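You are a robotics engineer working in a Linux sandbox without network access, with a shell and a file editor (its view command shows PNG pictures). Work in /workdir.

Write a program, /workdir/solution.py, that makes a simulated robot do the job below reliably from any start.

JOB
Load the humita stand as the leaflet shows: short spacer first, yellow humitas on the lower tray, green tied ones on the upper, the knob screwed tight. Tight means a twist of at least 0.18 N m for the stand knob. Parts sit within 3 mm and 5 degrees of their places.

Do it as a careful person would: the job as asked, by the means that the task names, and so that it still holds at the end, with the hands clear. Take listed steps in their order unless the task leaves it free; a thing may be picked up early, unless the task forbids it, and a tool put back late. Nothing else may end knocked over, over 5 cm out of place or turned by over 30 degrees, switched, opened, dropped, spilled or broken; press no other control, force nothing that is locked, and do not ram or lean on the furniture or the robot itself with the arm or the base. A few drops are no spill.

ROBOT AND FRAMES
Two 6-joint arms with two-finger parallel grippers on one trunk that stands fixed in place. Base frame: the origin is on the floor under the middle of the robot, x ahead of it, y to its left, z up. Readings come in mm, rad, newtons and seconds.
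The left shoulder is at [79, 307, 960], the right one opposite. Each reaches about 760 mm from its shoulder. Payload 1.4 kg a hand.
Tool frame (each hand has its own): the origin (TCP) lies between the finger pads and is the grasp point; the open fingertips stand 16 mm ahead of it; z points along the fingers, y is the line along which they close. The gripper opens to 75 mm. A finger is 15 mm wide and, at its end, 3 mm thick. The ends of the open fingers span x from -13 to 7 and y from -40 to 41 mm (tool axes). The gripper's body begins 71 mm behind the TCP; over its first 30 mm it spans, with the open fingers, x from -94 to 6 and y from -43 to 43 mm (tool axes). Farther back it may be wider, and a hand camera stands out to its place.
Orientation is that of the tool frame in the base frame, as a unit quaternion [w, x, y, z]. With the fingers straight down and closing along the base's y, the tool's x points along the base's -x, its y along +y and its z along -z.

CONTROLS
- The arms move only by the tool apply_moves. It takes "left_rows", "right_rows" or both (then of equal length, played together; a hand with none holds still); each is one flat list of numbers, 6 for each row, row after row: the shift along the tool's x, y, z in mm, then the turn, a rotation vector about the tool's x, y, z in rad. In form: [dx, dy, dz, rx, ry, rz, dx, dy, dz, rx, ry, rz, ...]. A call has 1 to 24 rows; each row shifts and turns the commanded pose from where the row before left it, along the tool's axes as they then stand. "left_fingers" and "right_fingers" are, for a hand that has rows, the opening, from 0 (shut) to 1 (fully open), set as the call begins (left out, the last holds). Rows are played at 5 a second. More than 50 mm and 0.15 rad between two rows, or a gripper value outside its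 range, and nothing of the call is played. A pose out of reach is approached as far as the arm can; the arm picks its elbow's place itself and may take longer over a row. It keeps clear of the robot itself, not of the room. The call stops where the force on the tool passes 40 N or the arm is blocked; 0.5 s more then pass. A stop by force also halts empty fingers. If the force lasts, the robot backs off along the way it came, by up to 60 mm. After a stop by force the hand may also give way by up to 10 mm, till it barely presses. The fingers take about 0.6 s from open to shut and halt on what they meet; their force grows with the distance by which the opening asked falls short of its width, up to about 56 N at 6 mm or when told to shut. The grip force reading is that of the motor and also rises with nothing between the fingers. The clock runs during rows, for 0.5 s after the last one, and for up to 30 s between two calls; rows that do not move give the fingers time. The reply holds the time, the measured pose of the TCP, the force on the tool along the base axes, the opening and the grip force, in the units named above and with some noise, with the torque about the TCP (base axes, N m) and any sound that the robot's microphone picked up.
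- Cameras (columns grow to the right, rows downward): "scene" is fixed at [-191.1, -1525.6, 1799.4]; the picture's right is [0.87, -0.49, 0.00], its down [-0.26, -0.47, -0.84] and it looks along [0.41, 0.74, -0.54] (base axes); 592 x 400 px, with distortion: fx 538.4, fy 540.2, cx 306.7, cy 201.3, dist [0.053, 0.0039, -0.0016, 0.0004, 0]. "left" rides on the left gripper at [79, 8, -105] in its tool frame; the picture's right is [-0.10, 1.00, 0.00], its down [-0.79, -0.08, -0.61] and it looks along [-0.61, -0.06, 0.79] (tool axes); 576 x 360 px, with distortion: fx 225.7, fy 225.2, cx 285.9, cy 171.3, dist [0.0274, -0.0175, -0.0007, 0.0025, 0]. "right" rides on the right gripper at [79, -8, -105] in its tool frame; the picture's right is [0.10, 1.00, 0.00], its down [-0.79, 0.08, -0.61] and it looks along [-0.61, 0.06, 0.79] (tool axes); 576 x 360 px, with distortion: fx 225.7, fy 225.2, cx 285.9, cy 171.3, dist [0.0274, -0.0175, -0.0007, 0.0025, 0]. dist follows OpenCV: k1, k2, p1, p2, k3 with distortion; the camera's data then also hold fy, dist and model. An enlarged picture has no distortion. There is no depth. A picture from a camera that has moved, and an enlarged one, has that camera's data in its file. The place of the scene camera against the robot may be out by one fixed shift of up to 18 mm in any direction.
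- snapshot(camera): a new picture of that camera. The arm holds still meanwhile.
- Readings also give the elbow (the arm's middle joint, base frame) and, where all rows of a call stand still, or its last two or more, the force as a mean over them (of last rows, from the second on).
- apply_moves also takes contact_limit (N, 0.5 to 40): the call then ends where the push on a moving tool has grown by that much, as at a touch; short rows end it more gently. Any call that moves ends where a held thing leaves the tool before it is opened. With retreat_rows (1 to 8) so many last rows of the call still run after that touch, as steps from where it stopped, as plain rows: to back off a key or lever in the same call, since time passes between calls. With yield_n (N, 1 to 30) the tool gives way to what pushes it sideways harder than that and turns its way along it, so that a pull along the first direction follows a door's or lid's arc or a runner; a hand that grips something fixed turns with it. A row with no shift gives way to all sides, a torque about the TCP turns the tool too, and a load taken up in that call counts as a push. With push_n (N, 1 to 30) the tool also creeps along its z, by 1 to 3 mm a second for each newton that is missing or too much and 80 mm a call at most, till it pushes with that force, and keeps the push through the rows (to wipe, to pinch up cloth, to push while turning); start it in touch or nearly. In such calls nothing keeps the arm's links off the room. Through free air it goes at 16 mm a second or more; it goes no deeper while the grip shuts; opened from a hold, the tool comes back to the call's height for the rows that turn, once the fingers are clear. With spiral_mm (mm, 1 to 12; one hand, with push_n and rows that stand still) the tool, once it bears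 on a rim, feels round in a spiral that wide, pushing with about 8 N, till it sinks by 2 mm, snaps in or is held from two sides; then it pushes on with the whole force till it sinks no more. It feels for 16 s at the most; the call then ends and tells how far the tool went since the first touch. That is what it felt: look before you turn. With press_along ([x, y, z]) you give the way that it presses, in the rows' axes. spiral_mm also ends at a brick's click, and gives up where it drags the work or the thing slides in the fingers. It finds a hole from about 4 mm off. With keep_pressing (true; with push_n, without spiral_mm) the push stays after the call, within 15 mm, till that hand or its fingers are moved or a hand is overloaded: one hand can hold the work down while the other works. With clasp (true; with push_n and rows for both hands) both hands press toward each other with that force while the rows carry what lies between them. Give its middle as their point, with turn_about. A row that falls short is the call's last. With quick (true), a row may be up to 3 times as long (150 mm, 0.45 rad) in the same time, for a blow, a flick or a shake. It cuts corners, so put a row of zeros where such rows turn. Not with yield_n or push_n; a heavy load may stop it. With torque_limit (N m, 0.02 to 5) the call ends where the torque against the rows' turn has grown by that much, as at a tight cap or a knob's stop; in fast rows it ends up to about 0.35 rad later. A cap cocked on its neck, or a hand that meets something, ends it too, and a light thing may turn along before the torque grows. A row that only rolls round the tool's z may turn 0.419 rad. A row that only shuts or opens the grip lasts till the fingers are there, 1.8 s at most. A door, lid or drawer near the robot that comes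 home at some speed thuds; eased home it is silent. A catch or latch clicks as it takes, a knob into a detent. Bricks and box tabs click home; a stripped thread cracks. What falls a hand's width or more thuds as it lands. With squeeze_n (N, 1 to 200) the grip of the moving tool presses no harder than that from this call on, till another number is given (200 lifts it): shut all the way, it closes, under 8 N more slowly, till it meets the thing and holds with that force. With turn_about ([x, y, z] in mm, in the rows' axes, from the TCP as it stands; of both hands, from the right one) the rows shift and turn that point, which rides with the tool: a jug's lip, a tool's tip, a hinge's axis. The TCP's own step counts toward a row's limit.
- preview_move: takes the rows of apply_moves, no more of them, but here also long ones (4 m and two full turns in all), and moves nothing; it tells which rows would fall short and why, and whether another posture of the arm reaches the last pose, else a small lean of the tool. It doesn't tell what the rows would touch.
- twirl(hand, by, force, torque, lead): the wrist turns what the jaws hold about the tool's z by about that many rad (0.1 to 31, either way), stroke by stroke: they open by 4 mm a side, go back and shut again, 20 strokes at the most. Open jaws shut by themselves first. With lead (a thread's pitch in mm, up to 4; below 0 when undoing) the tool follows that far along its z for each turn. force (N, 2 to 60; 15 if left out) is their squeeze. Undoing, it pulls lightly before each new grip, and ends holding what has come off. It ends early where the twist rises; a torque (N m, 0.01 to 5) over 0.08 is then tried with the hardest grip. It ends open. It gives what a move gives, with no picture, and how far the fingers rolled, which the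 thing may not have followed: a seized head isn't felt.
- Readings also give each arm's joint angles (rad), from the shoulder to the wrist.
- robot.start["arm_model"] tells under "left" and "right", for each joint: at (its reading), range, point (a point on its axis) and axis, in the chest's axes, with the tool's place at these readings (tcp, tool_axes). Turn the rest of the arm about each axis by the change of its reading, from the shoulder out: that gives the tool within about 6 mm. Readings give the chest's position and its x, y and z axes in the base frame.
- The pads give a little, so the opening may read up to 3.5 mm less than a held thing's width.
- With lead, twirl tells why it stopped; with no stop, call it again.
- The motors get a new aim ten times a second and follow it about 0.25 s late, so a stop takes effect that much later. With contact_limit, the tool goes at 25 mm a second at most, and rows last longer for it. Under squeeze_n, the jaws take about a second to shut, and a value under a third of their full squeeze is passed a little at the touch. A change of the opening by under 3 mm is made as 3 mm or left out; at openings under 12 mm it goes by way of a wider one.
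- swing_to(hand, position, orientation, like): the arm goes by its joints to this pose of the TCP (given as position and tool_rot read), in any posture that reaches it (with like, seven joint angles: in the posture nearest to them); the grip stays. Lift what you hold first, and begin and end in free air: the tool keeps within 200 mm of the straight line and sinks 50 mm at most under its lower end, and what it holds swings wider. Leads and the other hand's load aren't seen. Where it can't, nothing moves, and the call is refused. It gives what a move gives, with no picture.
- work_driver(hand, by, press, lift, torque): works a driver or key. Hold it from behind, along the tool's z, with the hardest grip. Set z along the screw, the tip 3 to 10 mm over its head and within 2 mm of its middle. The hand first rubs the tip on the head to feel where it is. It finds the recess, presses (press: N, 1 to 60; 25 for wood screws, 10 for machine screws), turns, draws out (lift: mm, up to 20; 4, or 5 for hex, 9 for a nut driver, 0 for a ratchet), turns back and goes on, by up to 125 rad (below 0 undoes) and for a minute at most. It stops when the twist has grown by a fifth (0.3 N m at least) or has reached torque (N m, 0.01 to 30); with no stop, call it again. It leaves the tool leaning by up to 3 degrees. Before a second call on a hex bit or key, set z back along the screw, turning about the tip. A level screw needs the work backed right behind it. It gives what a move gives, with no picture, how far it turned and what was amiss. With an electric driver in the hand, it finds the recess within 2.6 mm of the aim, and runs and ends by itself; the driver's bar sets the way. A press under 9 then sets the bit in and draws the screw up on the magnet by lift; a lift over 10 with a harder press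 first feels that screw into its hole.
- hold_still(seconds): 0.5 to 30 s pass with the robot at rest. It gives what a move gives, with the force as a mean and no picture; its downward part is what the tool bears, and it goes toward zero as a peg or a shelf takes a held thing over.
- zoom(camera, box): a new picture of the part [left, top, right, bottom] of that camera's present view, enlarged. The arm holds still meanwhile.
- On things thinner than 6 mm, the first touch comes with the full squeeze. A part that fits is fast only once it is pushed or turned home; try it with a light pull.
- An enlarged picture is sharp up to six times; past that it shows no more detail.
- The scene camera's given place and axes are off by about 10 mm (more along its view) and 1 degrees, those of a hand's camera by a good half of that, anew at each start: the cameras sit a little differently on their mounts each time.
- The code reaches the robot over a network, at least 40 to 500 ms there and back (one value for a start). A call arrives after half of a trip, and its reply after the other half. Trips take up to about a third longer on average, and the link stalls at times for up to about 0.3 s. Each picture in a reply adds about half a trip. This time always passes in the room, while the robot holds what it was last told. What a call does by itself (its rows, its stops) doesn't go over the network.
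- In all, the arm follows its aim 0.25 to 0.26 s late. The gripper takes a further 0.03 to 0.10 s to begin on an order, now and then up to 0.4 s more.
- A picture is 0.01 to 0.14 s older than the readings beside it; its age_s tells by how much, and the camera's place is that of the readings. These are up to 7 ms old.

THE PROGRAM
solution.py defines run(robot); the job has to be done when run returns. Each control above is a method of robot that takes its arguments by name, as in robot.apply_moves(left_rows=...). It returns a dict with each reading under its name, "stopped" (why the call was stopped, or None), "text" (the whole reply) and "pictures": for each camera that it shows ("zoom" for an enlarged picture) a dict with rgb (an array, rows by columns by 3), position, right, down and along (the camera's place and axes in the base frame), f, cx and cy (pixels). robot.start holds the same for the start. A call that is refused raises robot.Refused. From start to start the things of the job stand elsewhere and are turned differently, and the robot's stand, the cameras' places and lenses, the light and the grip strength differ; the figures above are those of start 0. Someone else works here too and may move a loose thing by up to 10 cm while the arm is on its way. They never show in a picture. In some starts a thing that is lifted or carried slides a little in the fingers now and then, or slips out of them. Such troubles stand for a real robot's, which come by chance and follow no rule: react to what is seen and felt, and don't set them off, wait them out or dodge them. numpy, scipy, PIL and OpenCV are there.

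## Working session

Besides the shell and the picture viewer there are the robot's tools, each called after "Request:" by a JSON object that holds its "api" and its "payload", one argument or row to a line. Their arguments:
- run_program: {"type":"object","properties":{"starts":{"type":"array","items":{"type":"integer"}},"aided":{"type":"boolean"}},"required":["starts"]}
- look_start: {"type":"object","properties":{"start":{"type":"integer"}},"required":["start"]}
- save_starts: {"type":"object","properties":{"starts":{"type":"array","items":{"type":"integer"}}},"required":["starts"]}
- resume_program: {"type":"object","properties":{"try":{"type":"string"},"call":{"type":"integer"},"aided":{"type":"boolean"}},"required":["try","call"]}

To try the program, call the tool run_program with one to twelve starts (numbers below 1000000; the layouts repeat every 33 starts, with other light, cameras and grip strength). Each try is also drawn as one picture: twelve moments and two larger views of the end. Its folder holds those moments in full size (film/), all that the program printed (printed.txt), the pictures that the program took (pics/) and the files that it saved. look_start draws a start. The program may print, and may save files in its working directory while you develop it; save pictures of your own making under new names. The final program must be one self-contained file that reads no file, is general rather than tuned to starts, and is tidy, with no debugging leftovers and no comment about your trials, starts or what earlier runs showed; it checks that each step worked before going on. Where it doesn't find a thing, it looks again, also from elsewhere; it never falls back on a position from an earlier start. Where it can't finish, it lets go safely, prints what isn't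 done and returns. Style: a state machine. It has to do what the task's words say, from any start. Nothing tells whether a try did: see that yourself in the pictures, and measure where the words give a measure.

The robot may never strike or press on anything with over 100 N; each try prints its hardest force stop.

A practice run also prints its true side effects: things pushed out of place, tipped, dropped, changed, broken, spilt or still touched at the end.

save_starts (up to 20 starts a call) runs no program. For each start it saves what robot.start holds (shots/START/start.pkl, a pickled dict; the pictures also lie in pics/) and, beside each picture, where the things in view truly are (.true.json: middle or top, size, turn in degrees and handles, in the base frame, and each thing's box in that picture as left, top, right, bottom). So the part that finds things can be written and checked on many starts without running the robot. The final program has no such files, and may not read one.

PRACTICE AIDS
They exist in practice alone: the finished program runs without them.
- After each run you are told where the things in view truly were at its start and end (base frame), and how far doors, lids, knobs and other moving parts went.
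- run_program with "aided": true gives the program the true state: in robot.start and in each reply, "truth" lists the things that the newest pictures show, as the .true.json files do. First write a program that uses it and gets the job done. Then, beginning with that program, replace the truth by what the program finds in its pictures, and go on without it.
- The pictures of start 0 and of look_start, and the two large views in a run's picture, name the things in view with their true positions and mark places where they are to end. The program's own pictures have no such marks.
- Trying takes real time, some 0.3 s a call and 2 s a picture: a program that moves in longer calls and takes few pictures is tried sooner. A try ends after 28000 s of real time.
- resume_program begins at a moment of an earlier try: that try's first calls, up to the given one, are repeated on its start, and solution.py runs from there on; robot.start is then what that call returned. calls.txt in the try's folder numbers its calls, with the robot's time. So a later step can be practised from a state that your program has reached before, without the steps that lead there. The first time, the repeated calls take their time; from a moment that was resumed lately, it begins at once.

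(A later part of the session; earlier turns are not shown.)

```bash
cd /workdir && cat src/p5*
```

```text
# ---------------------------------------------------------------- colours and outlines

def ramp(x, zero, one):
    return np.clip((x - zero) / (one - zero), 0, 1)


def log_colours(rgb):
    """Red and blue against green, and the green itself, as logarithms."""
    red, green, blue = np.moveaxis(np.log(cv2.GaussianBlur(rgb.astype('f4'), (0, 0), 0.7) + 4), -1, 0)
    return np.dstack([red - green, blue - green, green])


def table_colour(views):
    """Log colours of the table's teal top, which all other colours are measured against."""
    c = np.vstack([log_colours(v.rgb)[::3, ::3].reshape(-1, 3) for v in views])
    tealness = c[:, 1] - c[:, 0]
    return np.median(c[(tealness > 0.7 * np.percentile(tealness, 90)) & (c[:, 2] > 3.6)], 0)


def hand_mask(view):
    """Where the picture shows the hand itself, or something else that is known to bar the view."""
    body = np.c_[tuple(grid((-94, 8), (-47, 47), (-92, -58)))]
    hand = [apply(view.tool, p) for p in (finger_points(view.width, 1), finger_points(view.width, -1), body)]
    mask = np.zeros(view.rgb.shape[:2], 'u1')
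    for points in hand + view.screens:
        points = points[view.depth(points) > 5]
        if len(points):
            cv2.fillConvexPoly(mask, cv2.convexHull(view.project(points).astype('i4')), 1)
    return cv2.distanceTransform(1 - mask, cv2.DIST_L2, 3) < 0.024 * view.f


def layer(view, name):
    """How much each pixel looks like one material, 0 to 1; not a number where the hand is in the way."""
    if not view.layers:
        red, blue, light = np.moveaxis(log_colours(view.rgb) - view.arm.table_colour, -1, 0)
        hue = red + 0.3 * blue
        yellow = ramp(blue, -0.27, -0.43) * ramp(hue, 0.17, 0.26) * ramp(hue, 0.44, 0.37)
        green = ramp(blue, -0.17, -0.35) * ramp(hue, 0.27, 0.19)
        string = ramp(blue, -0.17, -0.28) * ramp(hue, 0.38, 0.32) * ramp(blue, -0.46, -0.38)
        wood = ramp(blue, -0.2, -0.32) * ramp(hue, 0.37, 0.44)
        plain = ramp(red + 0.5 * np.maximum(0, -0.8 - light), 0.12, 0.28)
        dark = plain * ramp(light, -0.3, -0.65) * ramp(blue, -0.35, -0.2)
        steel = plain * (1 - dark) * (1 - np.maximum(np.maximum(yellow, green), 0.6 * wood))
        layers = {'yellow humita': yellow, 'green humita': np.maximum(green, string), 'wood': wood,
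                  'bare': (1 - plain) * ramp(blue, -0.3, -0.14), 'steel': steel, 'dark': dark,
                  'black': (dark + plain * ramp(blue, -0.3, -0.15)) / 2}
        layers['covered'] = 1 - layers['bare']
        hand = hand_mask(view)
        view.layers = {key: np.where(hand, 255, image * 254 + 0.5).astype('u1') for key, image in layers.items()}
    return cv2.LUT(view.layers[name], np.r_[np.linspace(0, 1, 255), np.nan].astype('f4'))


def sample(view, image, points):
    uv = view.project(points).astype('f4')
    return cv2.remap(image, uv[..., 0], uv[..., 1], cv2.INTER_LINEAR, borderValue=np.nan)


def outline(view, cloud, count=70):
    """Points along the silhouette of a convex cloud, with outward normals across the line of sight."""
    uv = view.project(cloud)
    first = cv2.convexHull(uv.astype('f4'), returnPoints=False)[:, 0]
    second = np.roll(first, -1)
    length = norm(uv[second] - uv[first], axis=1)
    ends = np.cumsum(length)
    marks = (np.arange(count) + 0.5) / count * ends[-1]
    k = np.searchsorted(ends, marks)
    edge = cloud[second[k]] - cloud[first[k]]
    points = cloud[second[k]] - edge * ((ends[k] - marks) / length[k])[:, None]
    normals = np.cross(edge, points - view.eye)
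    normals *= np.sign(((points - cloud.mean(0)) * normals).sum(1, keepdims=True))
    return points, normals / (norm(normals, axis=1, keepdims=True) + 1e-9)


def find_edges(view, image, points, normals, reach):
    """Along each normal: where the image falls most steeply, and by how much (not a number if unseen)."""
    half = max(0.5, 1.3 * view.depth(points).mean() / view.f, reach / 8)
    along = np.arange(-reach - half, reach + half * 1.01, half / 3)
    profile = sample(view, image, points[:, None] + along[:, None] * normals[:, None])
    fall, along = profile[:, :-6] - profile[:, 6:], along[3:-3]
    seen = np.isfinite(fall[:, np.abs(along) < min(reach, 2.5) + half / 3]).all(1) & ~(profile > 0.7).all(1)
    fall = np.nan_to_num(fall)
    best = (fall * np.exp(-0.5 * (along / reach) ** 2)).argmax(1)
    share = np.maximum(fall, 0) ** 2 * (np.abs(along - along[best, None]) < 1.4 * half) + 1e-9
    return (share * along).sum(1) / share.sum(1), np.where(seen, fall[np.arange(len(best)), best], np.nan)


def fit_outline(views, parts, T, spread, reach=6.0, barriers=(), slack=0.35):
    """Move a model till its outlines lie on the pictures' edges.

    parts: (cloud in the model's frame, layer, +1 if that layer lies inside the outline, else -1).
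    spread: how far the pose may be off, along and about the model's axes.
    barriers: prisms that may stand before the model.
    Returns the pose, the share of the visible outline that an edge bears out, and the visible share."""
    start, x, spread = T, np.zeros(6), np.array(spread, float)
    for reach in np.maximum(reach * np.array([1, 0.8, 0.5, 0.3, 0.2, 0.2]), 3 * slack):
        rows, offsets, falls, doubts = [], [], [], []
        for view, (cloud, name, sign) in itertools.product(views, parts):
            points, normals = outline(view, apply(T, cloud))
            offset, fall = find_edges(view, layer(view, name), points, sign * normals, reach)
            local = normals @ T[:3, :3] * sign
            rows.append(np.c_[local, np.cross(apply(inv(T), points), local)])
            offsets.append(offset)
            falls.append(np.where(hidden(view.eye, points, barriers), np.nan, fall))
            doubts.append(np.hypot(slack, 0.002 * view.depth(points)))
        A, b, fall, doubt = (np.concatenate(v) for v in (rows, offsets, falls, doubts))
        strength, step = ramp(np.nan_to_num(fall), 0.12, 0.4), np.zeros(6)
        for width in reach * np.array([1, 0.6, 0.4, 0.3]):
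            w = strength / (1 + ((b - A @ step) / np.maximum(width, 1.5 * doubt)) ** 2) ** 2 / doubt ** 2 / 6
            step = np.linalg.solve(A.T @ (A * w[:, None]) + np.diag(spread ** -2), A.T @ (w * b) - x / spread ** 2)
        x += step
        T = start @ pose(x[:3], x[3:])
    seen = np.isfinite(fall)
    good = (strength > 0.3) & (np.abs(b - A @ step) < 2.5 * doubt)
    return T, good.sum() / max(seen.sum(), 1), seen.mean()


def slab(*levels):
    """Cloud of rounded rectangles, each given by half length, half width, corner radius and height."""
    a = deg(np.arange(0, 91, 22.5))
    return np.array([(sx * (l - r + r * np.cos(t)), sy * (w - r + r * np.sin(t)), z)
                     for l, w, r, z in levels for sx in (1, -1) for sy in (1, -1) for t in a])


# What each kind of thing shows to a camera.
HUMITA_SHAPE = slab((42.2, 13.5, 8, 0), (44.9, 17.1, 6.4, 1.5), (45, 19.9, 6.1, 4), (44.4, 22, 9, 8),
                    (43.4, 21, 5.5, 13), (40.8, 21.2, 12.6, 18), (35.8, 18.4, 13.7, 22), (16.7, 3.7, 3.7, 25))
OUTLINES = {'foot': [(ring(69.8, 9.5, 96), 'covered', 1)],
            'tray': [(ring(118, 8, 96), 'covered', 1)],
            'board': [(slab((160, 52.5, 1, 0), (160, 52.5, 1, 6)), 'wood', 1)],
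            'knob': [(np.vstack([ring(17.6, 17), ring(17.6, 30), ring(15, 33)]), 'black', 1),
                     (np.vstack([ring(10.7, 0), ring(10.7, 17)]), 'black', 1)],
            'short spacer': [(ring(12.2, 22), 'steel', 1), (ring(7.6, 22), 'steel', -1)],
            'long spacer': [(ring(12.2, 36), 'steel', 1), (ring(7.6, 36), 'steel', -1)],
            'yellow humita': [(HUMITA_SHAPE, 'yellow humita', 1)],
            'green humita': [(HUMITA_SHAPE, 'green humita', 1)]}
# Seen from above at a height: bands of distance from the footprint's edge, their layer and their weight.
LOOKS = {'foot': (9, [(-70, -4, 'covered', 1), (5, 18, 'covered', -1), (-70, -4, 'wood', -0.3)]),
         'tray': (5, [(-119, -6, 'steel', 1), (6, 24, 'steel', -0.5), (6, 24, 'covered', -0.5)]),
         'board': (6, [(-14, -2, 'wood', 1.4), (3, 14, 'wood', -1.4)]),
         'knob': (26, [(-18, -3, 'dark', 1), (8, 16, 'dark', -1)]),
         'short spacer': (22, [(-4, 0, 'steel', 1.3), (-12, -6, 'steel', -0.5), (3, 10, 'steel', -0.9)]),
         'long spacer': (36, [(-4, 0, 'steel', 1.3), (-12, -6, 'steel', -0.5), (3, 10, 'steel', -0.9)]),
         'yellow humita': (15, [(-22, -3, 'yellow humita', 1), (5, 12, 'yellow humita', -0.8)]),
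         'green humita': (15, [(-22, -3, 'green humita', 1), (5, 12, 'green humita', -0.8)])}
# What the likeness from above and the borne-out share of the outline come to at least, where it differs from most.
LEAST_MERIT = {'board': 0.7, 'foot': 1.0, 'knob': 1.2}


class TopView:
    """Several pictures merged into maps of a part of the table, or of a tray's floor."""

    def __init__(self, views, low, high, cell=2.0, floor=TABLE):
        self.views, self.cell, self.floor, self.maps, self.fits = views, cell, floor, {}, {}
        self.xs, self.ys = np.arange(low[0], high[0], cell), np.arange(low[1], high[1], cell)
        self.points = np.stack(np.meshgrid(self.xs, self.ys), -1).astype('f4')

    def map(self, name, height):
        if (name, height) not in self.maps:
            points = np.dstack([self.points, np.full(self.points.shape[:2], self.floor + height, 'f4')])
            total, weights = 0, 1e-4
            for view in self.views:
                values = sample(view, layer(view, name), points)
                weight = np.isfinite(values) * view.sharpness(points) ** 2
                total, weights = total + np.nan_to_num(values) * weight, weights + weight
            self.maps[name, height] = (total / weights).astype('f4')
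        return self.maps[name, height]

    def likeness(self, kind):
        """For each cell: how much it looks like the middle of such a thing, and at which yaw."""
        if kind not in self.fits:
            (a, b, r, _), (height, bands) = SHAPES[kind][0], LOOKS[kind]
            cells = int((np.hypot(a, b) + r + 24) / self.cell)
            offsets = np.stack(np.meshgrid(*[np.arange(-cells, cells + 1) * self.cell] * 2), -1)
            best, yaws = np.zeros((2,) + self.points.shape[:2], 'f4')
            for yaw in deg(np.arange(70, 111, 2) if kind == 'board' else np.arange(0, 180, 10) if a else [0]):
                away = side_gaps(offsets, [(0, 0, yaw, a, b, r)])
                kernels = {}
                for inner, outer, name, weight in bands:
                    band = (away >= inner) & (away <= outer)
                    kernels[name] = kernels.get(name, 0) + weight * band / band.sum()
                score = sum(cv2.filter2D(self.map(name, height), -1, kernel, borderType=cv2.BORDER_CONSTANT)
                            for name, kernel in kernels.items())
                yaws[score > best], best = yaw, np.maximum(score, best)
            self.fits[kind] = best, yaws
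        return self.fits[kind]

    def candidates(self, kind, allowed, count):
        """Likely places of such a thing, the best first: (x, y, yaw, likeness)."""
        score, yaw = self.likeness(kind)
        score, places = score * allowed, []
        while len(places) < count and score.max() > 0.2:
            at = np.unravel_index(score.argmax(), score.shape)
            places.append(tuple(map(float, (*self.points[at], yaw[at], score[at]))))
            score = score * (side_gaps(self.points, [places[-1][:3] + SHAPES[kind][0]]) > 6)
        return places

    def is_free(self, xy):
        """Whether the bare table or a board shows at a place."""
        near = norm(self.points - xy, axis=-1) < 12
        return not near.any() or (self.map('bare', 0) + self.map('wood', 6))[near].mean() > 0.4

    def table_outline(self):
        """Corners of the table top, as far as it is seen."""
        bare = cv2.morphologyEx((self.map('bare', 0) > 0.8).astype('u1'), cv2.MORPH_OPEN, np.ones((7, 7)))
        _, labels, stats, _ = cv2.connectedComponentsWithStats(bare)
        largest = 1 + stats[1:, cv2.CC_STAT_AREA].argmax()
        return cv2.approxPolyDP(cv2.convexHull(self.points[labels == largest]), 5, True)[:, 0].astype(float)


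def best_views(views, thing, count):
    """The pictures that show a thing most sharply."""
    points = apply(thing.pose, thing.rim(min(thing.height, 25)))[None]
    merits = [np.isfinite(sample(v, layer(v, 'bare'), points)).mean() ** 3 * v.sharpness(points).mean()
              for v in views]
    return [views[k] for k in np.argsort(merits)[::-1][:count] if merits[k] > 0.25 * max(merits)]


def measure(world, views, kind, T, reach=7.0):
    """Pose of a thing that rests on something near pose T, and how well the pictures bear it out."""
    for reach in (reach, 3.0):
        z, tipped = world.support(kind, T)
        T = upright(*T[:2, 3], z, yaw_of(T))
        spread = [10, 10, 1.2 if tipped else 0.5, 0.15 if tipped else 0.01, 0.06 if tipped else 0.01,
                  0.3 if SHAPES[kind][0][0] else 1e-4]
        T, borne_out, visible = fit_outline(views, OUTLINES[kind], T, spread, reach, world.barriers(T))
    return T, borne_out * min(1, visible / 0.3)


def find_things(world, top, kind, lenience=0.0):
    """Things of one kind that the world doesn't hold yet, as many as may be left."""
    count, least = COUNTS[kind] - len(world.of(kind)), LEAST_MERIT.get(kind, 1.42) - lenience
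    solid = [t.prisms()[0] for t in world.things if t.kind != 'board' and t.pose[2, 3] > top.floor - 3]
    allowed = side_gaps(top.points, solid + BODY_PRISMS) > 8
    if top.floor == TABLE:
        allowed &= world.inside_table(top.points) > 0
    else:
        allowed &= norm(top.points - world.top_tray().xy, axis=-1) < 112
    likely, found = [], []
    for x, y, yaw, likeness in top.candidates(kind, allowed, count + 3) if count else ():
        guess = upright(x, y, top.floor, yaw)
        views = best_views(top.views, Thing(kind, guess), 4)
        if views and likeness + 1 > least:
            T, borne_out = measure(world, views, kind, guess)
            likely.append((likeness + borne_out, Thing(kind, T)))
    beside = [t for t in world.of(*SMALL) if abs(t.pose[2, 3] - top.floor) < 12]
    for merit, thing in sorted(likely, key=lambda entry: -entry[0]):
        inner = apply(thing.pose, np.vstack([thing.rim(grow=-6), thing.rim() / 2]))
        if merit > least and side_gaps(inner, [t.prisms()[0] for t in beside + found]).min() > 0:
            found.append(thing)
    return found[:count]


# ---------------------------------------------------------------- the rod, and the spacers on it

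ROD_SQUARE = 128.0


def rod_edges(eye, lowest):
    """Edges of the rod above a height that show from an eye in the foot's frame, as pairs of ends."""
    bearing = heading(eye)
    edges = [apply(spin(2, bearing), [(0, y, max(131, lowest + 2)), (0, y, 144)]) for y in (-4, 4)]
    tip, collar = ring(3, ROD_TOP, 16), apply(spin(2, bearing - np.pi / 2), ring(4, 144, 16)[1:8])
    edges += list(zip(tip, np.roll(tip, 1, 0))) + list(zip(collar, collar[1:]))
    for face in spin(2, np.arange(4) * np.pi / 2) if lowest < ROD_SQUARE else ():
        x, y, z = apply(inv(face), eye)
        lines = [[(5, 5, ROD_SQUARE), (5, 5, lowest)], [(5, 5, ROD_SQUARE), (4, 4, 130)]] if max(x, y) > 5 else []
        if 2 * x + z - ROD_SQUARE > 0.2 * norm([x, y]):
            lines += [[(5, -5, ROD_SQUARE), (5, 5, ROD_SQUARE)], [(4, -4, 130), (4, 4, 130)]]
        edges += [apply(face, line) for line in lines]
    return np.array(edges)


def spacer_edges(eye, height):
    """Edges of a spacer that show from an eye in its frame: its flanks and both rims of its top."""
    edges = [[(0, y, 2), (0, y, height)] for y in (-12, 12)]
    for rim in (ring(12, height, 24), ring(7.5, height, 24)):
        edges += [(a, b) for a, b in zip(rim, np.roll(rim, 1, 0)) if a[0] > 0 or min(abs(a[1]), abs(b[1])) > 5]
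    return apply(spin(2, heading(eye)), edges)


def match_edges(views, T, edges, yaws=np.zeros(1), reach=4.0):
    """Pose of a small model near T, trying the given changes of yaw, and how clearly its edges showed.

    edges(eye) gives the model's edges as pairs of ends, for an eye in the model's frame."""
    model = edges(apply(inv(T), views[0].eye))
    cell, half, middle = 0.125, 36.0, apply(T, (0, 0, (model[..., 2].min() + model[..., 2].max()) / 2))
    axis, span = np.arange(-half, half, cell), int(reach / cell)
    scores, planes = [], []
    for view in views:
        plane = shift(*middle - view.eye) @ view.camera
        image = view.flatten(np.log(view.rgb.astype('f4') + 10), plane, axis, axis, (np.nan,) * 3)
        dx, dy = (cv2.Sobel(cv2.GaussianBlur(image, (0, 0), 1.4), cv2.CV_32F, *order) for order in ((1, 0), (0, 1)))
        maps = []
        for a in np.arange(12) * np.pi / 12:
            across = norm(dy * np.cos(a) - dx * np.sin(a), axis=2) - norm(dx * np.cos(a) + dy * np.sin(a), axis=2)
            maps.append(np.nan_to_num(across / (np.abs(across) + 0.3)))
        votes = np.zeros((len(yaws), 2 * span + 1, 2 * span + 1), 'f4')
        for k, F in enumerate(T @ spin(2, yaws)):
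            ends = view.project(apply(F, edges(apply(inv(F), view.eye)))) - view.project(middle)
            for a, b in np.clip(ends * view.depth(middle) / view.f, reach + 1 - half, half - reach - 1):
                count = int(norm(b - a) / 0.6) + 1
                edge = maps[int(round(heading(b - a) / np.pi * 12)) % 12]
                for x, y in np.round((a + np.outer(np.arange(count) + 0.5, b - a) / count + half) / cell).astype(int):
                    votes[k] += (edge[y - span:y + span + 1, x - span:x + span + 1] - 0.1) * norm(b - a) / count
        scores.append(votes)
        planes.append(plane)
    total = sum(votes.max((1, 2)) for votes in scores)
    best = total.argmax()
    rows, offsets = [UP / 0.4, (0.1, 0, 0), (0, 0.1, 0)], [0, 0, 0]
    for votes, plane, view in zip(scores, planes, views):
        y, x = np.unravel_index(votes[best].argmax(), votes[best].shape)
        ray = (middle - view.eye) / view.depth(middle)
        for k, offset in enumerate(((x - span) * cell, (y - span) * cell)):
            rows.append((plane[:3, k] - plane[:3, 2] * (ray @ plane[:3, k])) / 0.3)
            offsets.append(offset / 0.3)
    near = np.maximum(total - 0.9 * total[best], 0) * (np.abs(wrap(yaws - yaws[best], np.pi / 2)) < deg(8)) + 1e-9
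    yaw = yaws[best] + np.average(wrap(yaws - yaws[best], np.pi / 2), weights=near)
    move = np.linalg.lstsq(np.array(rows), offsets, rcond=None)[0]
    return shift(*move) @ T @ spin(2, yaw), total[best] / len(views) / norm(np.diff(model, axis=1), axis=2).sum()
```

```bash
cd /workdir && cat src/p6*
```

```text
# ---------------------------------------------------------------- planning

# Width between the fingers, height of their lowest corner, squeeze, weight, preferred tilt.
Grip = collections.namedtuple('Grip', 'width corner squeeze weight tilt')
GRIPS = {'foot': Grip(10, 96, 60, 9.5, 40), 'tray': Grip(27, 9, 60, 3.1, 42),
         'short spacer': Grip(24, 5, 30, 0.4, 42), 'long spacer': Grip(24, 13, 30, 0.6, 25),
         'knob': Grip(35, 15, 30, 0.3, 25),
         'yellow humita': Grip(44, 7.5, 4.5, 0.8, 10), 'green humita': Grip(44, 7.5, 4.5, 0.8, 10)}
# The leaflet's order, with the height at which each part sits on the stand.
STEPS = [('short spacer', 14.0), ('tray', 36.0), ('yellow humita', 36.0 + TRAY_FLOOR), ('long spacer', 66.0),
         ('tray', 102.0), ('green humita', 102.0 + TRAY_FLOOR), ('knob', 132.0)]
OVER_FENCES = 13.0      # height of the fingers' lowest corner for a thing on a tray
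THREAD_PITCH, THREAD_LENGTH = 1.25, 7.5
KNOB_FACE = deg(36)     # from one flat of the knob's head to the next
NEVER = 1000.0
TRAYS_APART = 252.0     # from here on, one tray can pass another
Transfer = collections.namedtuple('Transfer', 'cost arm thing grasp target')
Sweep = collections.namedtuple('Sweep', 'cost arm thing target path')


def level(T):
    return upright(T[0, 3], T[1, 3], T[2, 3], yaw_of(T))


def turns(kind):
    """The turns about the vertical that leave such a thing looking the same."""
    count = 2 if kind in HUMITAS else 4 if kind in ('foot', 'tray') else 24
    return spin(2, np.arange(count) * 2 * np.pi / count)


def lean(grasp):
    """How far the fingers lean from the vertical of the thing that they hold."""
    return np.arctan2(-grasp[..., 2, 0], -grasp[..., 2, 2])


def lane(a, b, radius):
    """The prism that a disc sweeps on its way between two places."""
    return (*(a + b) / 2, heading(b - a), norm(b - a) / 2, 0, radius, 0)


def over_rod(seat):
    """The pose at which a part that is to sit here waits above the rod's tip."""
    return shift(z=TABLE + ROD_TOP + 7 - seat[..., 2, 3]) @ seat


def release_pose(kind, seat, grasp):
    """How far a part can be lowered on the rod before the rod's tip nears the hand's body."""
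    tilt = lean(grasp)
    free = (64 - 5 * np.abs(np.sin(tilt))) / np.maximum(np.cos(tilt), 0.1)
    pinch = grasp[..., 2, :3] @ PINCH + grasp[..., 2, 3]
    return shift(z=np.maximum(0, TABLE + ROD_TOP - free - pinch - seat[..., 2, 3])) @ seat


def reach_cost(arm, T):
    """How awkward tool poses are for an arm."""
    q = arm.cal.joints(T)
    room = np.delete(np.minimum(q - Q_MIN, Q_MAX - q), 2, -1).min(-1)
    elbow, body = q[..., 2], body_gap(arm.side, q)
    return (np.maximum(0, 1.0 - elbow) ** 2 * 4 + np.maximum(0, Q_MIN[2] + 0.05 - elbow) * 25
            + np.maximum(0, 0.2 - room) ** 2 * 15 + 0.15 * q[..., 4] ** 2 + 0.05 * q[..., 5] ** 2
            + np.maximum(0, 25 - body) ** 2 / 200
            + NEVER * ((room < 0.02) | (elbow < 0.38) | (elbow > Q_MAX[2] - 0.1) | (body < 8)))


def crowding_cost(world, arm, T, opening):
    """How near the arm comes to other things, at these tool poses and on its way down to them."""
    spheres = arm_spheres(arm.side, T, opening)
    flat = [TABLE_PRISM] + [t.prisms()[0] for t in world.of('board', 'tray', 'foot')]
    flat = [p for p in flat if p[6] < max(T[..., 2, 3].min(), TABLE + 12)]
    tall = [p for p in world.prisms() if p not in flat + BODY_PRISMS]
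    ends = (hand_spheres(arm.side, opening)[:, 2] > -15).nonzero()[0]
    tips, rest = sphere_gap(spheres[..., ends, :], flat), sphere_gap(np.delete(spheres, ends, -2), flat)
    others = np.minimum(sphere_gap(spheres, tall), rest)
    return np.maximum(0, 14 - others) ** 2 / 60 + NEVER * ((others < world.margin) | (tips < 0.5))


def openings(kind):
    """Openings for taking a thing: the usual one and a close one."""
    return GRIPS[kind].width + 20, GRIPS[kind].width + 9


def grasp_of(kind, azimuth, tilt):
    """The tool's pose in a thing's frame, with the fingers' lowest corner at the height that suits the thing."""
    height = GRIPS[kind].corner + 7 * np.cos(tilt) + np.where(tilt > 0, 8, -12) * np.sin(tilt)
    return shift(z=height) @ pointing(azimuth, tilt) @ shift(*-PINCH)


def grasps(world, arm, thing):
    """The grasps by which an arm can take a thing from where it is, with their costs."""
    if thing.grasp is not None:
        held = [thing.grasp] if arm.held is thing else []
        return np.reshape(held, (-1, 4, 4)), np.zeros(len(held))
    grip, frame = GRIPS[thing.kind], level(thing.pose)
    count = 2 if thing.kind in HUMITAS else 24
    azimuth, tilt, extra = grid(np.arange(count) * 2 * np.pi / count,
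                                deg(np.arange(-20, 71 if thing.kind == 'foot' else 61, 5)),
                                [0, 3.5] if thing.on_table else [max(0, OVER_FENCES - grip.corner)])
    options = shift(z=extra) @ grasp_of(thing.kind, azimuth, tilt)
    cost = reach_cost(arm, frame @ options) + ((tilt - deg(grip.tilt)) / deg(35)) ** 2 * 0.5 + 0.15 * extra
    for T in arm.failures:
        apart = inv(T) @ frame @ options
        cost += 1.5 * ((norm(apart[:, :3, 3], axis=1) < 20) & (norm(turn_of(apart), axis=1) < deg(13)))
    if thing.kind == 'foot':
        cost += 0.8 * np.abs(wrap(azimuth, np.pi / 2))
    options, cost = options[cost < NEVER], cost[cost < NEVER]
    if len(cost):
        others = world.changed([thing])
        wide, close = (crowding_cost(others, arm, frame @ options, opening) for opening in openings(thing.kind))
        cost += np.minimum(wide, close + 0.7)
    return options[cost < NEVER], cost[cost < NEVER]


def best_placing(world, arm, thing, options, cost, targets, on_rod=False):
    """The cheapest of these grasps together with one of the target poses, or None."""
    targets = (np.reshape(targets, (-1, 1, 4, 4)) @ turns(thing.kind)).reshape(-1, 4, 4)
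    which, where = grid(np.arange(len(options)), np.arange(len(targets)))
    toward = (targets[where, :3, :3] @ options[which, :3, 1:2])[..., 0]
    ahead = np.cross(targets[where, :3, 3] - shoulder(arm.side), toward)[:, 2] > -150
    which, where = which[ahead], where[ahead]
    if not len(which):
        return None
    low = high = targets[where]
    if on_rod:
        low, high = release_pose(thing.kind, low, options[which]), over_rod(low)
    else:
        high = shift(z=15) @ low
    cost = cost[which] + np.maximum(reach_cost(arm, low @ options[which]), reach_cost(arm, high @ options[which]))
    order = np.argsort(cost)[:150]
    order = order[cost[order] < NEVER]
    if not len(order):
        return None
    stack = [t for t in world.of('foot', 'tray', *SPACERS) if on_rod and norm(t.xy - targets[0, :2, 3]) < 10]
    cost = cost[order] + crowding_cost(world.changed([thing] + stack), arm,
                                       shift(z=4) @ low[order] @ options[which[order]], openings(thing.kind)[1])
    best = order[cost.argmin()]
    return Transfer(cost.min(), arm, thing, options[which[best]], targets[where[best]]) if cost.min() < NEVER else None


def widest_turn(world, arm, centre, grasp):
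    """The longest clockwise turn that an arm can give the knob with this grasp, as its first and last yaw."""
    yaws = deg(np.arange(360, -360, -4.0))
    poses = centre @ spin(2, yaws) @ grasp
    q = arm.cal.joints(poses)
    room = np.delete(np.minimum(q - Q_MIN, Q_MAX - q), 2, -1).min(-1)
    good = ((room > 0.1) & (q[:, 2] > 0.7) & (body_gap(arm.side, q) > 20)
            & (world.clearance(arm, poses, 56, without=world.of('knob', 'foot')) > 8))
    run = max((list(run) for ok, run in itertools.groupby(range(len(yaws)), good.__getitem__) if ok),
              key=len, default=[len(yaws) // 2])
    return yaws[run[0]], yaws[run[-1]]


def knob_strokes(world, arms, centre):
    """The arm and grasp that turn the knob best, the yaw at which a stroke begins, and how far it goes."""
    options = []
    for arm, tilt in itertools.product(arms, np.arange(5, 51, 5)):
        grasp = grasp_of('knob', 0.0, deg(tilt))
        first, last = widest_turn(world, arm, centre, grasp)
        stroke = min(4, (first - last + 0.01) // KNOB_FACE) * KNOB_FACE
        merit = stroke + 0.1 * min(first - last - stroke, 0.7) - 0.006 * abs(tilt - GRIPS['knob'].tilt)
        options.append((merit, arm, grasp, (first + last + stroke) / 2, stroke))
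    best = max(options, key=lambda option: option[0])
    if not best[-1]:
        raise Trouble('no arm can turn the knob')
    return best[1:]


def grasp_cost(world, arms, thing):
    return min(grasps(world, arm, thing)[1].min(initial=NEVER) for arm in arms)


def best_grasp(world, arms, thing):
    """The arm and grasp that take a thing most easily, or None."""
    holds = [(cost, arm, grasp) for arm in arms for grasp, cost in zip(*grasps(world, arm, thing))]
    return min(holds, key=lambda hold: hold[0])[1:] if holds else None


def cheapest(transfers):
    return min(filter(None, transfers), key=lambda t: t.cost, default=None)


def direct(world, arms, thing, targets, on_rod=False):
    """The best way to bring a thing to one of the targets in one go, or None."""
    return cheapest(best_placing(world, arm, thing, *grasps(world, arm, thing), targets, on_rod) for arm in arms)


def free_places(world, thing, keep_out):
    """Poses at which a thing could be put down, with the room round each."""
    yaws = deg(np.arange(0, 180, 15)) if thing.kind in HUMITAS else [0.0]
    x, y, yaw = grid(np.arange(200, world.back, 15.0), np.arange(-660, 661, 15.0), yaws)
    near = np.hypot(x - 60, np.abs(y) - 300)
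    keep = (near > 230) & (near < 640) & (world.inside_table(np.c_[x, y]) > 30)
    places = upright(x[keep], y[keep], TABLE, yaw[keep])
    rim = apply(places, thing.rim()[::2])
    solid = [p for t in world.things if t is not thing and t.kind != 'board' for p in t.prisms()[:1]]
    room = np.minimum(side_gaps(rim, solid + keep_out).min(1), world.inside_table(rim).min(1) + 5)
    room = np.minimum(room, side_gaps(places[:, :2, 3], solid + keep_out))
    boards = side_gaps(rim, [b.prisms()[0] for b in world.of('board')] + BODY_PRISMS)
    on_board = boards.max(1) < (2 if thing.kind in HUMITAS else -5)
    places[on_board, 2, 3] += 6
    if thing.kind in SPACERS:       # they mirror the wood, and hardly show on it
        room[on_board] = np.minimum(room[on_board], 15)
    good = (room > 14) & (on_board | (boards.min(1) > 7))
    return places[good], room[good]


def set_aside(world, arms, thing, keep_out, onward):
    """The best way to put a thing down elsewhere; onward(thing) is the cost of going on from there."""
    places, room = free_places(world, thing, keep_out)
    holds = {arm: grasps(world, arm, thing) for arm in arms}
    found = []
    for first, second in itertools.product([arm for arm in arms if len(holds[arm][1])], arms):
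        guess = np.maximum(0, 35 - room) / 15 + norm(places[:, :2, 3] - thing.xy, axis=1) / 500
        for arm in (first, second):
            way = places[:, :2, 3] - shoulder(arm.side)[:2]
            askew = wrap(yaw_of(places) - heading(way), np.pi) * (thing.kind in HUMITAS)
            guess += np.maximum(0, norm(way, axis=1) + 70 * askew ** 2 - 480) ** 2 / 6000 + 0.2 * askew ** 2
        for _ in range(6):
            if not len(guess) or guess.min() > 12:
                break
            k = guess.argmin()
            transfer = best_placing(world, first, thing, *holds[first], places[k])
            if transfer:
                cost = transfer.cost + max(0, 35 - room[k]) / 15 + norm(places[k, :2, 3] - thing.xy) / 500
                found.append(transfer._replace(cost=cost + onward(Thing(thing.kind, transfer.target))))
            guess[norm(places[:, :2, 3] - places[k, :2, 3], axis=1) < 40] = NEVER
    best = cheapest(found)
    return best if best and best.cost < NEVER else None


def remoteness(xy):
    return min(norm(xy - shoulder(side)[:2]) for side in SIGN)


def sweep(world, arm, thing, sense, tilt, roll):
    """How the lower finger of the open, rolled hand can push a far round thing sideways and ever more inward."""
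    xy, path, turn, centre = thing.xy, [], 0.0, shoulder(arm.side)
    hand = shift(y=-12 * sense, z=10) @ pointing(0, tilt) @ spin(2, sense * roll) @ shift(-7, 38.5 * sense, -16)
    solid = [t.prisms()[0] for t in world.things if t is not thing]
    run_up = shift(*centre) @ spin(2, -0.02 * sense) @ shift(*-centre)
    while remoteness(xy) > 670 and len(path) < 25 and (not path or side_gaps(xy, solid) > 36):
        turns = np.clip(turn + deg(np.arange(5 if path else 25, -3, -0.5)), 0, deg(35))
        frames = upright(*xy, TABLE, heading(xy - centre[:2]) + sense * turns)
        poses = frames @ shift(x=np.minimum(1.5 + 23 * turns, 9)) @ hand
        good = (arm.cal.joints(poses)[:, 2] > 0.42) & (world.clearance(arm, poses, 75, [thing]) > 6)
        if not path:
            good &= world.clearance(arm, run_up @ poses, 75, [thing]) > 6
        if not good.any():
            break
        k = good.argmax()
        path += [poses[k]] if path else [run_up @ poses[k], poses[k]]
        turn, xy = turns[k], xy + 6 * sense * frames[k, :2, 1]
    return Sweep(DETOUR + (remoteness(xy) - 664) / 20, arm, thing, upright(*xy, TABLE), np.array(path))


def best_sweep(world, arms, thing, least):
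    """The sweep that brings a thing nearest, or None if none gains the least distance that is asked."""
    best = cheapest(sweep(world, arm, thing, *way) for arm in arms
                    for way in itertools.product((1, -1), deg([64, 70, 76]), deg([55, 75])))
    return best if remoteness(best.target[:2, 3]) < remoteness(thing.xy) - least else None


DETOUR = 3.0        # what one more transfer is worth
LEEWAY = 8.0        # by how much a thing may be nearer to the stand than was measured


class Plan:
    """Chooses each next transfer for a stand that is to be loaded at a given spot."""

    def __init__(self, world, arms, spot):
        self.world, self.arms, self.spot = world, arms, spot

    def step(self):
        """The index of the leaflet's step that is due; one past the last when all parts are on."""
        needed = collections.Counter()
        for k, (kind, _) in enumerate(STEPS):
            needed[kind] += 4 if kind in HUMITAS else 1
            if sum(t.fitted for t in self.world.of(kind)) < needed[kind]:
                return k
        return len(STEPS)

    def due(self):
        """The kind of part that is to go on next, or None."""
        return STEPS[self.step()][0] if self.step() < len(STEPS) else None

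    def targets(self, kind):
        """The free places on the stand for the next thing of this kind."""
        trays = sorted((t for t in self.world.of('tray') if t.fitted), key=lambda t: t.pose[2, 3])
        height = [z for k, z in STEPS if k == kind][len(trays) if kind == 'tray' else 0]
        if kind not in HUMITAS:
            return np.array([self.spot @ shift(z=height)])
        tier = HUMITAS.index(kind)
        tray = level(trays[tier].pose) if tier < len(trays) else self.spot @ shift(z=height - TRAY_FLOOR)
        return np.array([T for T in tray @ POCKETS
                         if all(norm(t.xy - T[:2, 3]) > 30 for t in self.world.of(kind) if t.fitted)])

    def world_for(self, kind):
        """The world with as much of the stand as will be there when such a thing is due."""
        stand = [Thing('foot', self.spot)]
        if kind not in ('short spacer', 'tray'):
            stand.append(Thing('tray', self.spot @ shift(z=116 if kind in ('green humita', 'knob') else 52)))
        return self.world.changed(self.world.on_stand(), stand)

    def keep_out(self, kind):
        """Where such a thing may not lie: at the stand's spot, and on the foot's way there."""
        return [(*self.spot[:2, 3], 0, 0, 0, 85 if kind == 'short spacer' else 125, 0)] + [
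            lane(foot.xy, self.spot[:2, 3], 80) for foot in self.world.loose('foot')]

    def onward(self, thing, source):
        """The cost of taking a thing from its place to the stand, when its turn has come."""
        holds = [(arm, *grasps(self.world_for(thing.kind).changed([source]), arm, thing)) for arm in self.arms]
        costs = []
        for target in self.targets(thing.kind):
            transfer = cheapest(best_placing(World(back=self.world.back), arm, thing, options, cost, target,
                                             thing.kind not in HUMITAS) for arm, options, cost in holds)
            costs.append(transfer.cost if transfer else NEVER)
        if any(len(cost) for _, _, cost in holds) and min(costs) >= NEVER:
            return 3 * DETOUR
        return min(costs)

    def aside(self, thing, keep_out=(), helps=lambda moved: True):
        return set_aside(self.world, self.arms, thing, self.keep_out(thing.kind) + list(keep_out),
                         lambda moved: self.onward(moved, thing) if helps(moved) else NEVER)

    def hampered(self, thing, leeway):
        """Whether a thing would be much harder to take with the loaded stand at its spot, or by a leeway nearer."""
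        others, way = self.world.loose(*SMALL), np.r_[thing.xy - self.spot[:2, 3], 0]
        nearer = Plan(self.world, self.arms, shift(*way * leeway / norm(way)) @ self.spot)
        then, now = (grasp_cost(world.changed(others), self.arms, thing)
                     for world in (nearer.world_for(thing.kind), self.world))
        return then > now + 2 * DETOUR

    def in_the_way(self, leeway=0.0):
        """Things on the table that lie where the stand will be, or that could not be taken once it is there."""
        return sorted((t for t in self.world.loose(*SMALL) if t.on_table and (
            side_gaps(apply(t.pose, t.rim()), self.keep_out(t.kind)).min() < 5 or self.hampered(t, leeway))),
            key=lambda t: t.xy[0])

    def clearing(self, things, helps=lambda moved: True):
        """A way to set one of these things aside, or None."""
        return next(filter(None, (self.aside(t, helps=helps) for t in things)), None)

    def within_reach(self, thing, without=(), plus=()):
        return grasp_cost(self.world.changed(without, plus), self.arms, thing) < NEVER

    def too_far(self):
        """The spacers and the knob, as far as no hand gets to them with some reach to spare."""
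        return [t for t in self.world.loose(*SPACERS, 'knob')
                if remoteness(t.xy) > 680 and grasp_cost(World(back=self.world.back), self.arms, t) > DETOUR]

    def unblock(self, things):
        """Set aside a neighbour that keeps the hand from one of these things."""
        for thing in things:
            neighbours = [t for t in self.world.loose(*SMALL) if t is not thing and norm(t.xy - thing.xy) < 260]
            if self.within_reach(thing) or not self.within_reach(thing, neighbours):
                continue
            for group in itertools.chain(*(itertools.combinations(neighbours, count) for count in (1, 2))):
                if self.within_reach(thing, group):
                    transfer = cheapest(self.aside(t, [(*thing.xy, 0, 0, 0, 200, 0)],
                                                   lambda moved: self.within_reach(thing, group, [moved]))
                                        for t in group)
                    if transfer:
                        return transfer
        raise Cramped('no way to move the ' + things[0].kind)

    def bring(self, things, targets):
        """The next transfer that brings one of these things to a target, and whether it gets there."""
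        kind = things[0].kind
        on_rod = kind not in HUMITAS
        best = cheapest(direct(self.world, self.arms, t, targets, on_rod) for t in things)
        if best and best.cost < 2 * DETOUR:
            return best, True

        def onward(thing, source):
            transfer = direct(self.world.changed([source]), self.arms, thing, targets, on_rod)
            return transfer.cost if transfer else NEVER

        relay = cheapest(set_aside(self.world, self.arms, t, self.keep_out(kind), lambda moved: onward(moved, t))
                         for t in things)
        if best and (not relay or best.cost < relay.cost + DETOUR):
            return best, True
        return relay or self.unblock(things), False

    def placing_foot(self):
        """The next transfer toward having the foot at its spot, and whether it is that last one."""
        things = self.in_the_way()
        if things:
            return self.clearing(things) or self.unblock(things), False
        foot, = self.world.of('foot')
        transfer = direct(self.world, self.arms, foot, self.spot)
        return (transfer, True) if transfer else (self.unblock([foot]), False)

    def loading(self):
        """The next transfer toward the leaflet's step that is due, and whether it ends on the stand."""
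        kind = self.due()
        targets, things = self.targets(kind), self.world.loose(kind)
        for thing in self.world.loose(*SMALL):
            if not thing.on_table and thing.kind == kind:
                return self.bring([thing], targets[norm(targets[:, :2, 3] - thing.xy, axis=1).argmin()])
            if not thing.on_table:
                return self.aside(thing) or self.unblock([thing]), False
        if not things:
            raise Trouble('cannot find the ' + kind)
        away = [min(norm(T[:3, 3] - shoulder(arm.side)) for arm in self.arms) for T in targets]
        if kind == 'tray':
            beneath = [t for t in things if norm(t.xy - self.spot[:2, 3]) < TRAYS_APART]
            barring = [min(things, key=lambda t: norm(t.xy - far.xy)) for far in self.too_far()]
            things = beneath or barring or things
        return self.bring(things, targets[np.argmax(away)])

    def next(self):
        """What is to be done next, and whether a part gets to its place by that."""
        drawing = cheapest(best_sweep(self.world, self.arms, t, 25 if self.due() == 'short spacer' != t.kind else 6)
                           for t in self.too_far())
        errand = drawing or self.due() == 'tray' and self.clearing(self.in_the_way(LEEWAY),
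                                                                    lambda moved: not self.hampered(moved, 2 * LEEWAY))
        if errand:
            return errand, False
        return self.placing_foot() if self.world.loose('foot') else self.loading()


def rehearse(world, arms, spot, limit):
    """The cost of the whole job with the stand at this spot, as far as it stays under a limit."""
    world = world.changed(world.things, map(copy.copy, world.things))
    plan, total = Plan(world, arms, spot), 0.0
    if not world.loose('foot'):
        world.move_stand(spot)
    try:
        while total < limit and plan.due():
            transfer, arrives = plan.next()
            transfer.thing.pose, transfer.thing.fitted = transfer.target, arrives
            total += transfer.cost + DETOUR
    except Trouble:
        pass
    return NEVER - plan.step() if plan.due() else total


def stand_spots(world, arms):
    """Spots for the stand, the most promising first."""
    x, y = grid(np.arange(250, world.back, 8.0), np.arange(-640, 641, 8.0))
    xy = np.c_[x, y]
    away = np.array([norm(xy - shoulder(arm.side)[:2], axis=1) for arm in arms])
    trays = np.sort(np.array([norm(xy - t.xy, axis=1) for t in world.of('tray')]), 0)
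    good = (world.inside_table(xy) > 80) & (trays[0] > 205) & (trays[1] > 255) & (away.min(0) < 600)
    xy, away = xy[good], away[:, good]
    ways = np.linspace(xy, world.of('foot')[0].xy, 12, endpoint=False)
    good = side_gaps(ways, [t.prisms()[0] for t in world.of('board', 'tray')]).min(0) > 78
    xy, away, ways = xy[good], away[:, good], ways[:, good]
    guess = (np.maximum(0, away.min(0) - 440) ** 2 + np.maximum(0, 400 - away.min(0)) ** 2) / 900
    for thing in world.of(*SMALL, 'tray'):
        far = np.array([norm(thing.xy - shoulder(arm.side)[:2]) for arm in arms])[:, None]
        limits = (580, 540) if thing.kind in HUMITAS else (700, 630)
        relayed = ((far > limits[0]) | (away > limits[1])).all(0)
        apart = side_gaps(ways, thing.prisms()[:1])
        blocking = ((apart[0] < 130) | (apart.min(0) < 85)) & (thing.kind != 'tray')
        guess += (relayed | blocking) * DETOUR * (4 if thing.kind == 'tray' else 1.5)
    for thing in Plan(world, arms, None).too_far():
        lanes = [lane(shoulder(side)[:2], thing.xy, 0) for side in SIGN]
        guess += np.maximum(0, 110 - side_gaps(xy, [min(lanes, key=lambda prism: prism[3])])) / 3
    while len(guess) and guess.min() < NEVER:
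        k = guess.argmin()
        bearings = np.array([heading(xy[k] - shoulder(arm.side)[:2]) for arm in arms])
        share = np.exp(-np.maximum(0, away[:, k] - away[:, k].min()) / 60)
        yield upright(*xy[k], TABLE, np.angle((share * np.exp(4j * bearings)).sum()) / 4 + np.pi / 4)
        guess[norm(xy - xy[k], axis=1) < 45] = NEVER


def choose_spot(world, arms):
    best, least = None, NEVER + 1
    for count, spot in enumerate(itertools.islice(stand_spots(world, arms), 12)):
        if count > 3 and least < NEVER / 2:
            break
        cost = rehearse(world, arms, spot, min(least, 130))
        if cost < least:
            best, least = spot, cost
    if best is None:
        raise Trouble('no room for the stand')
    return best
```

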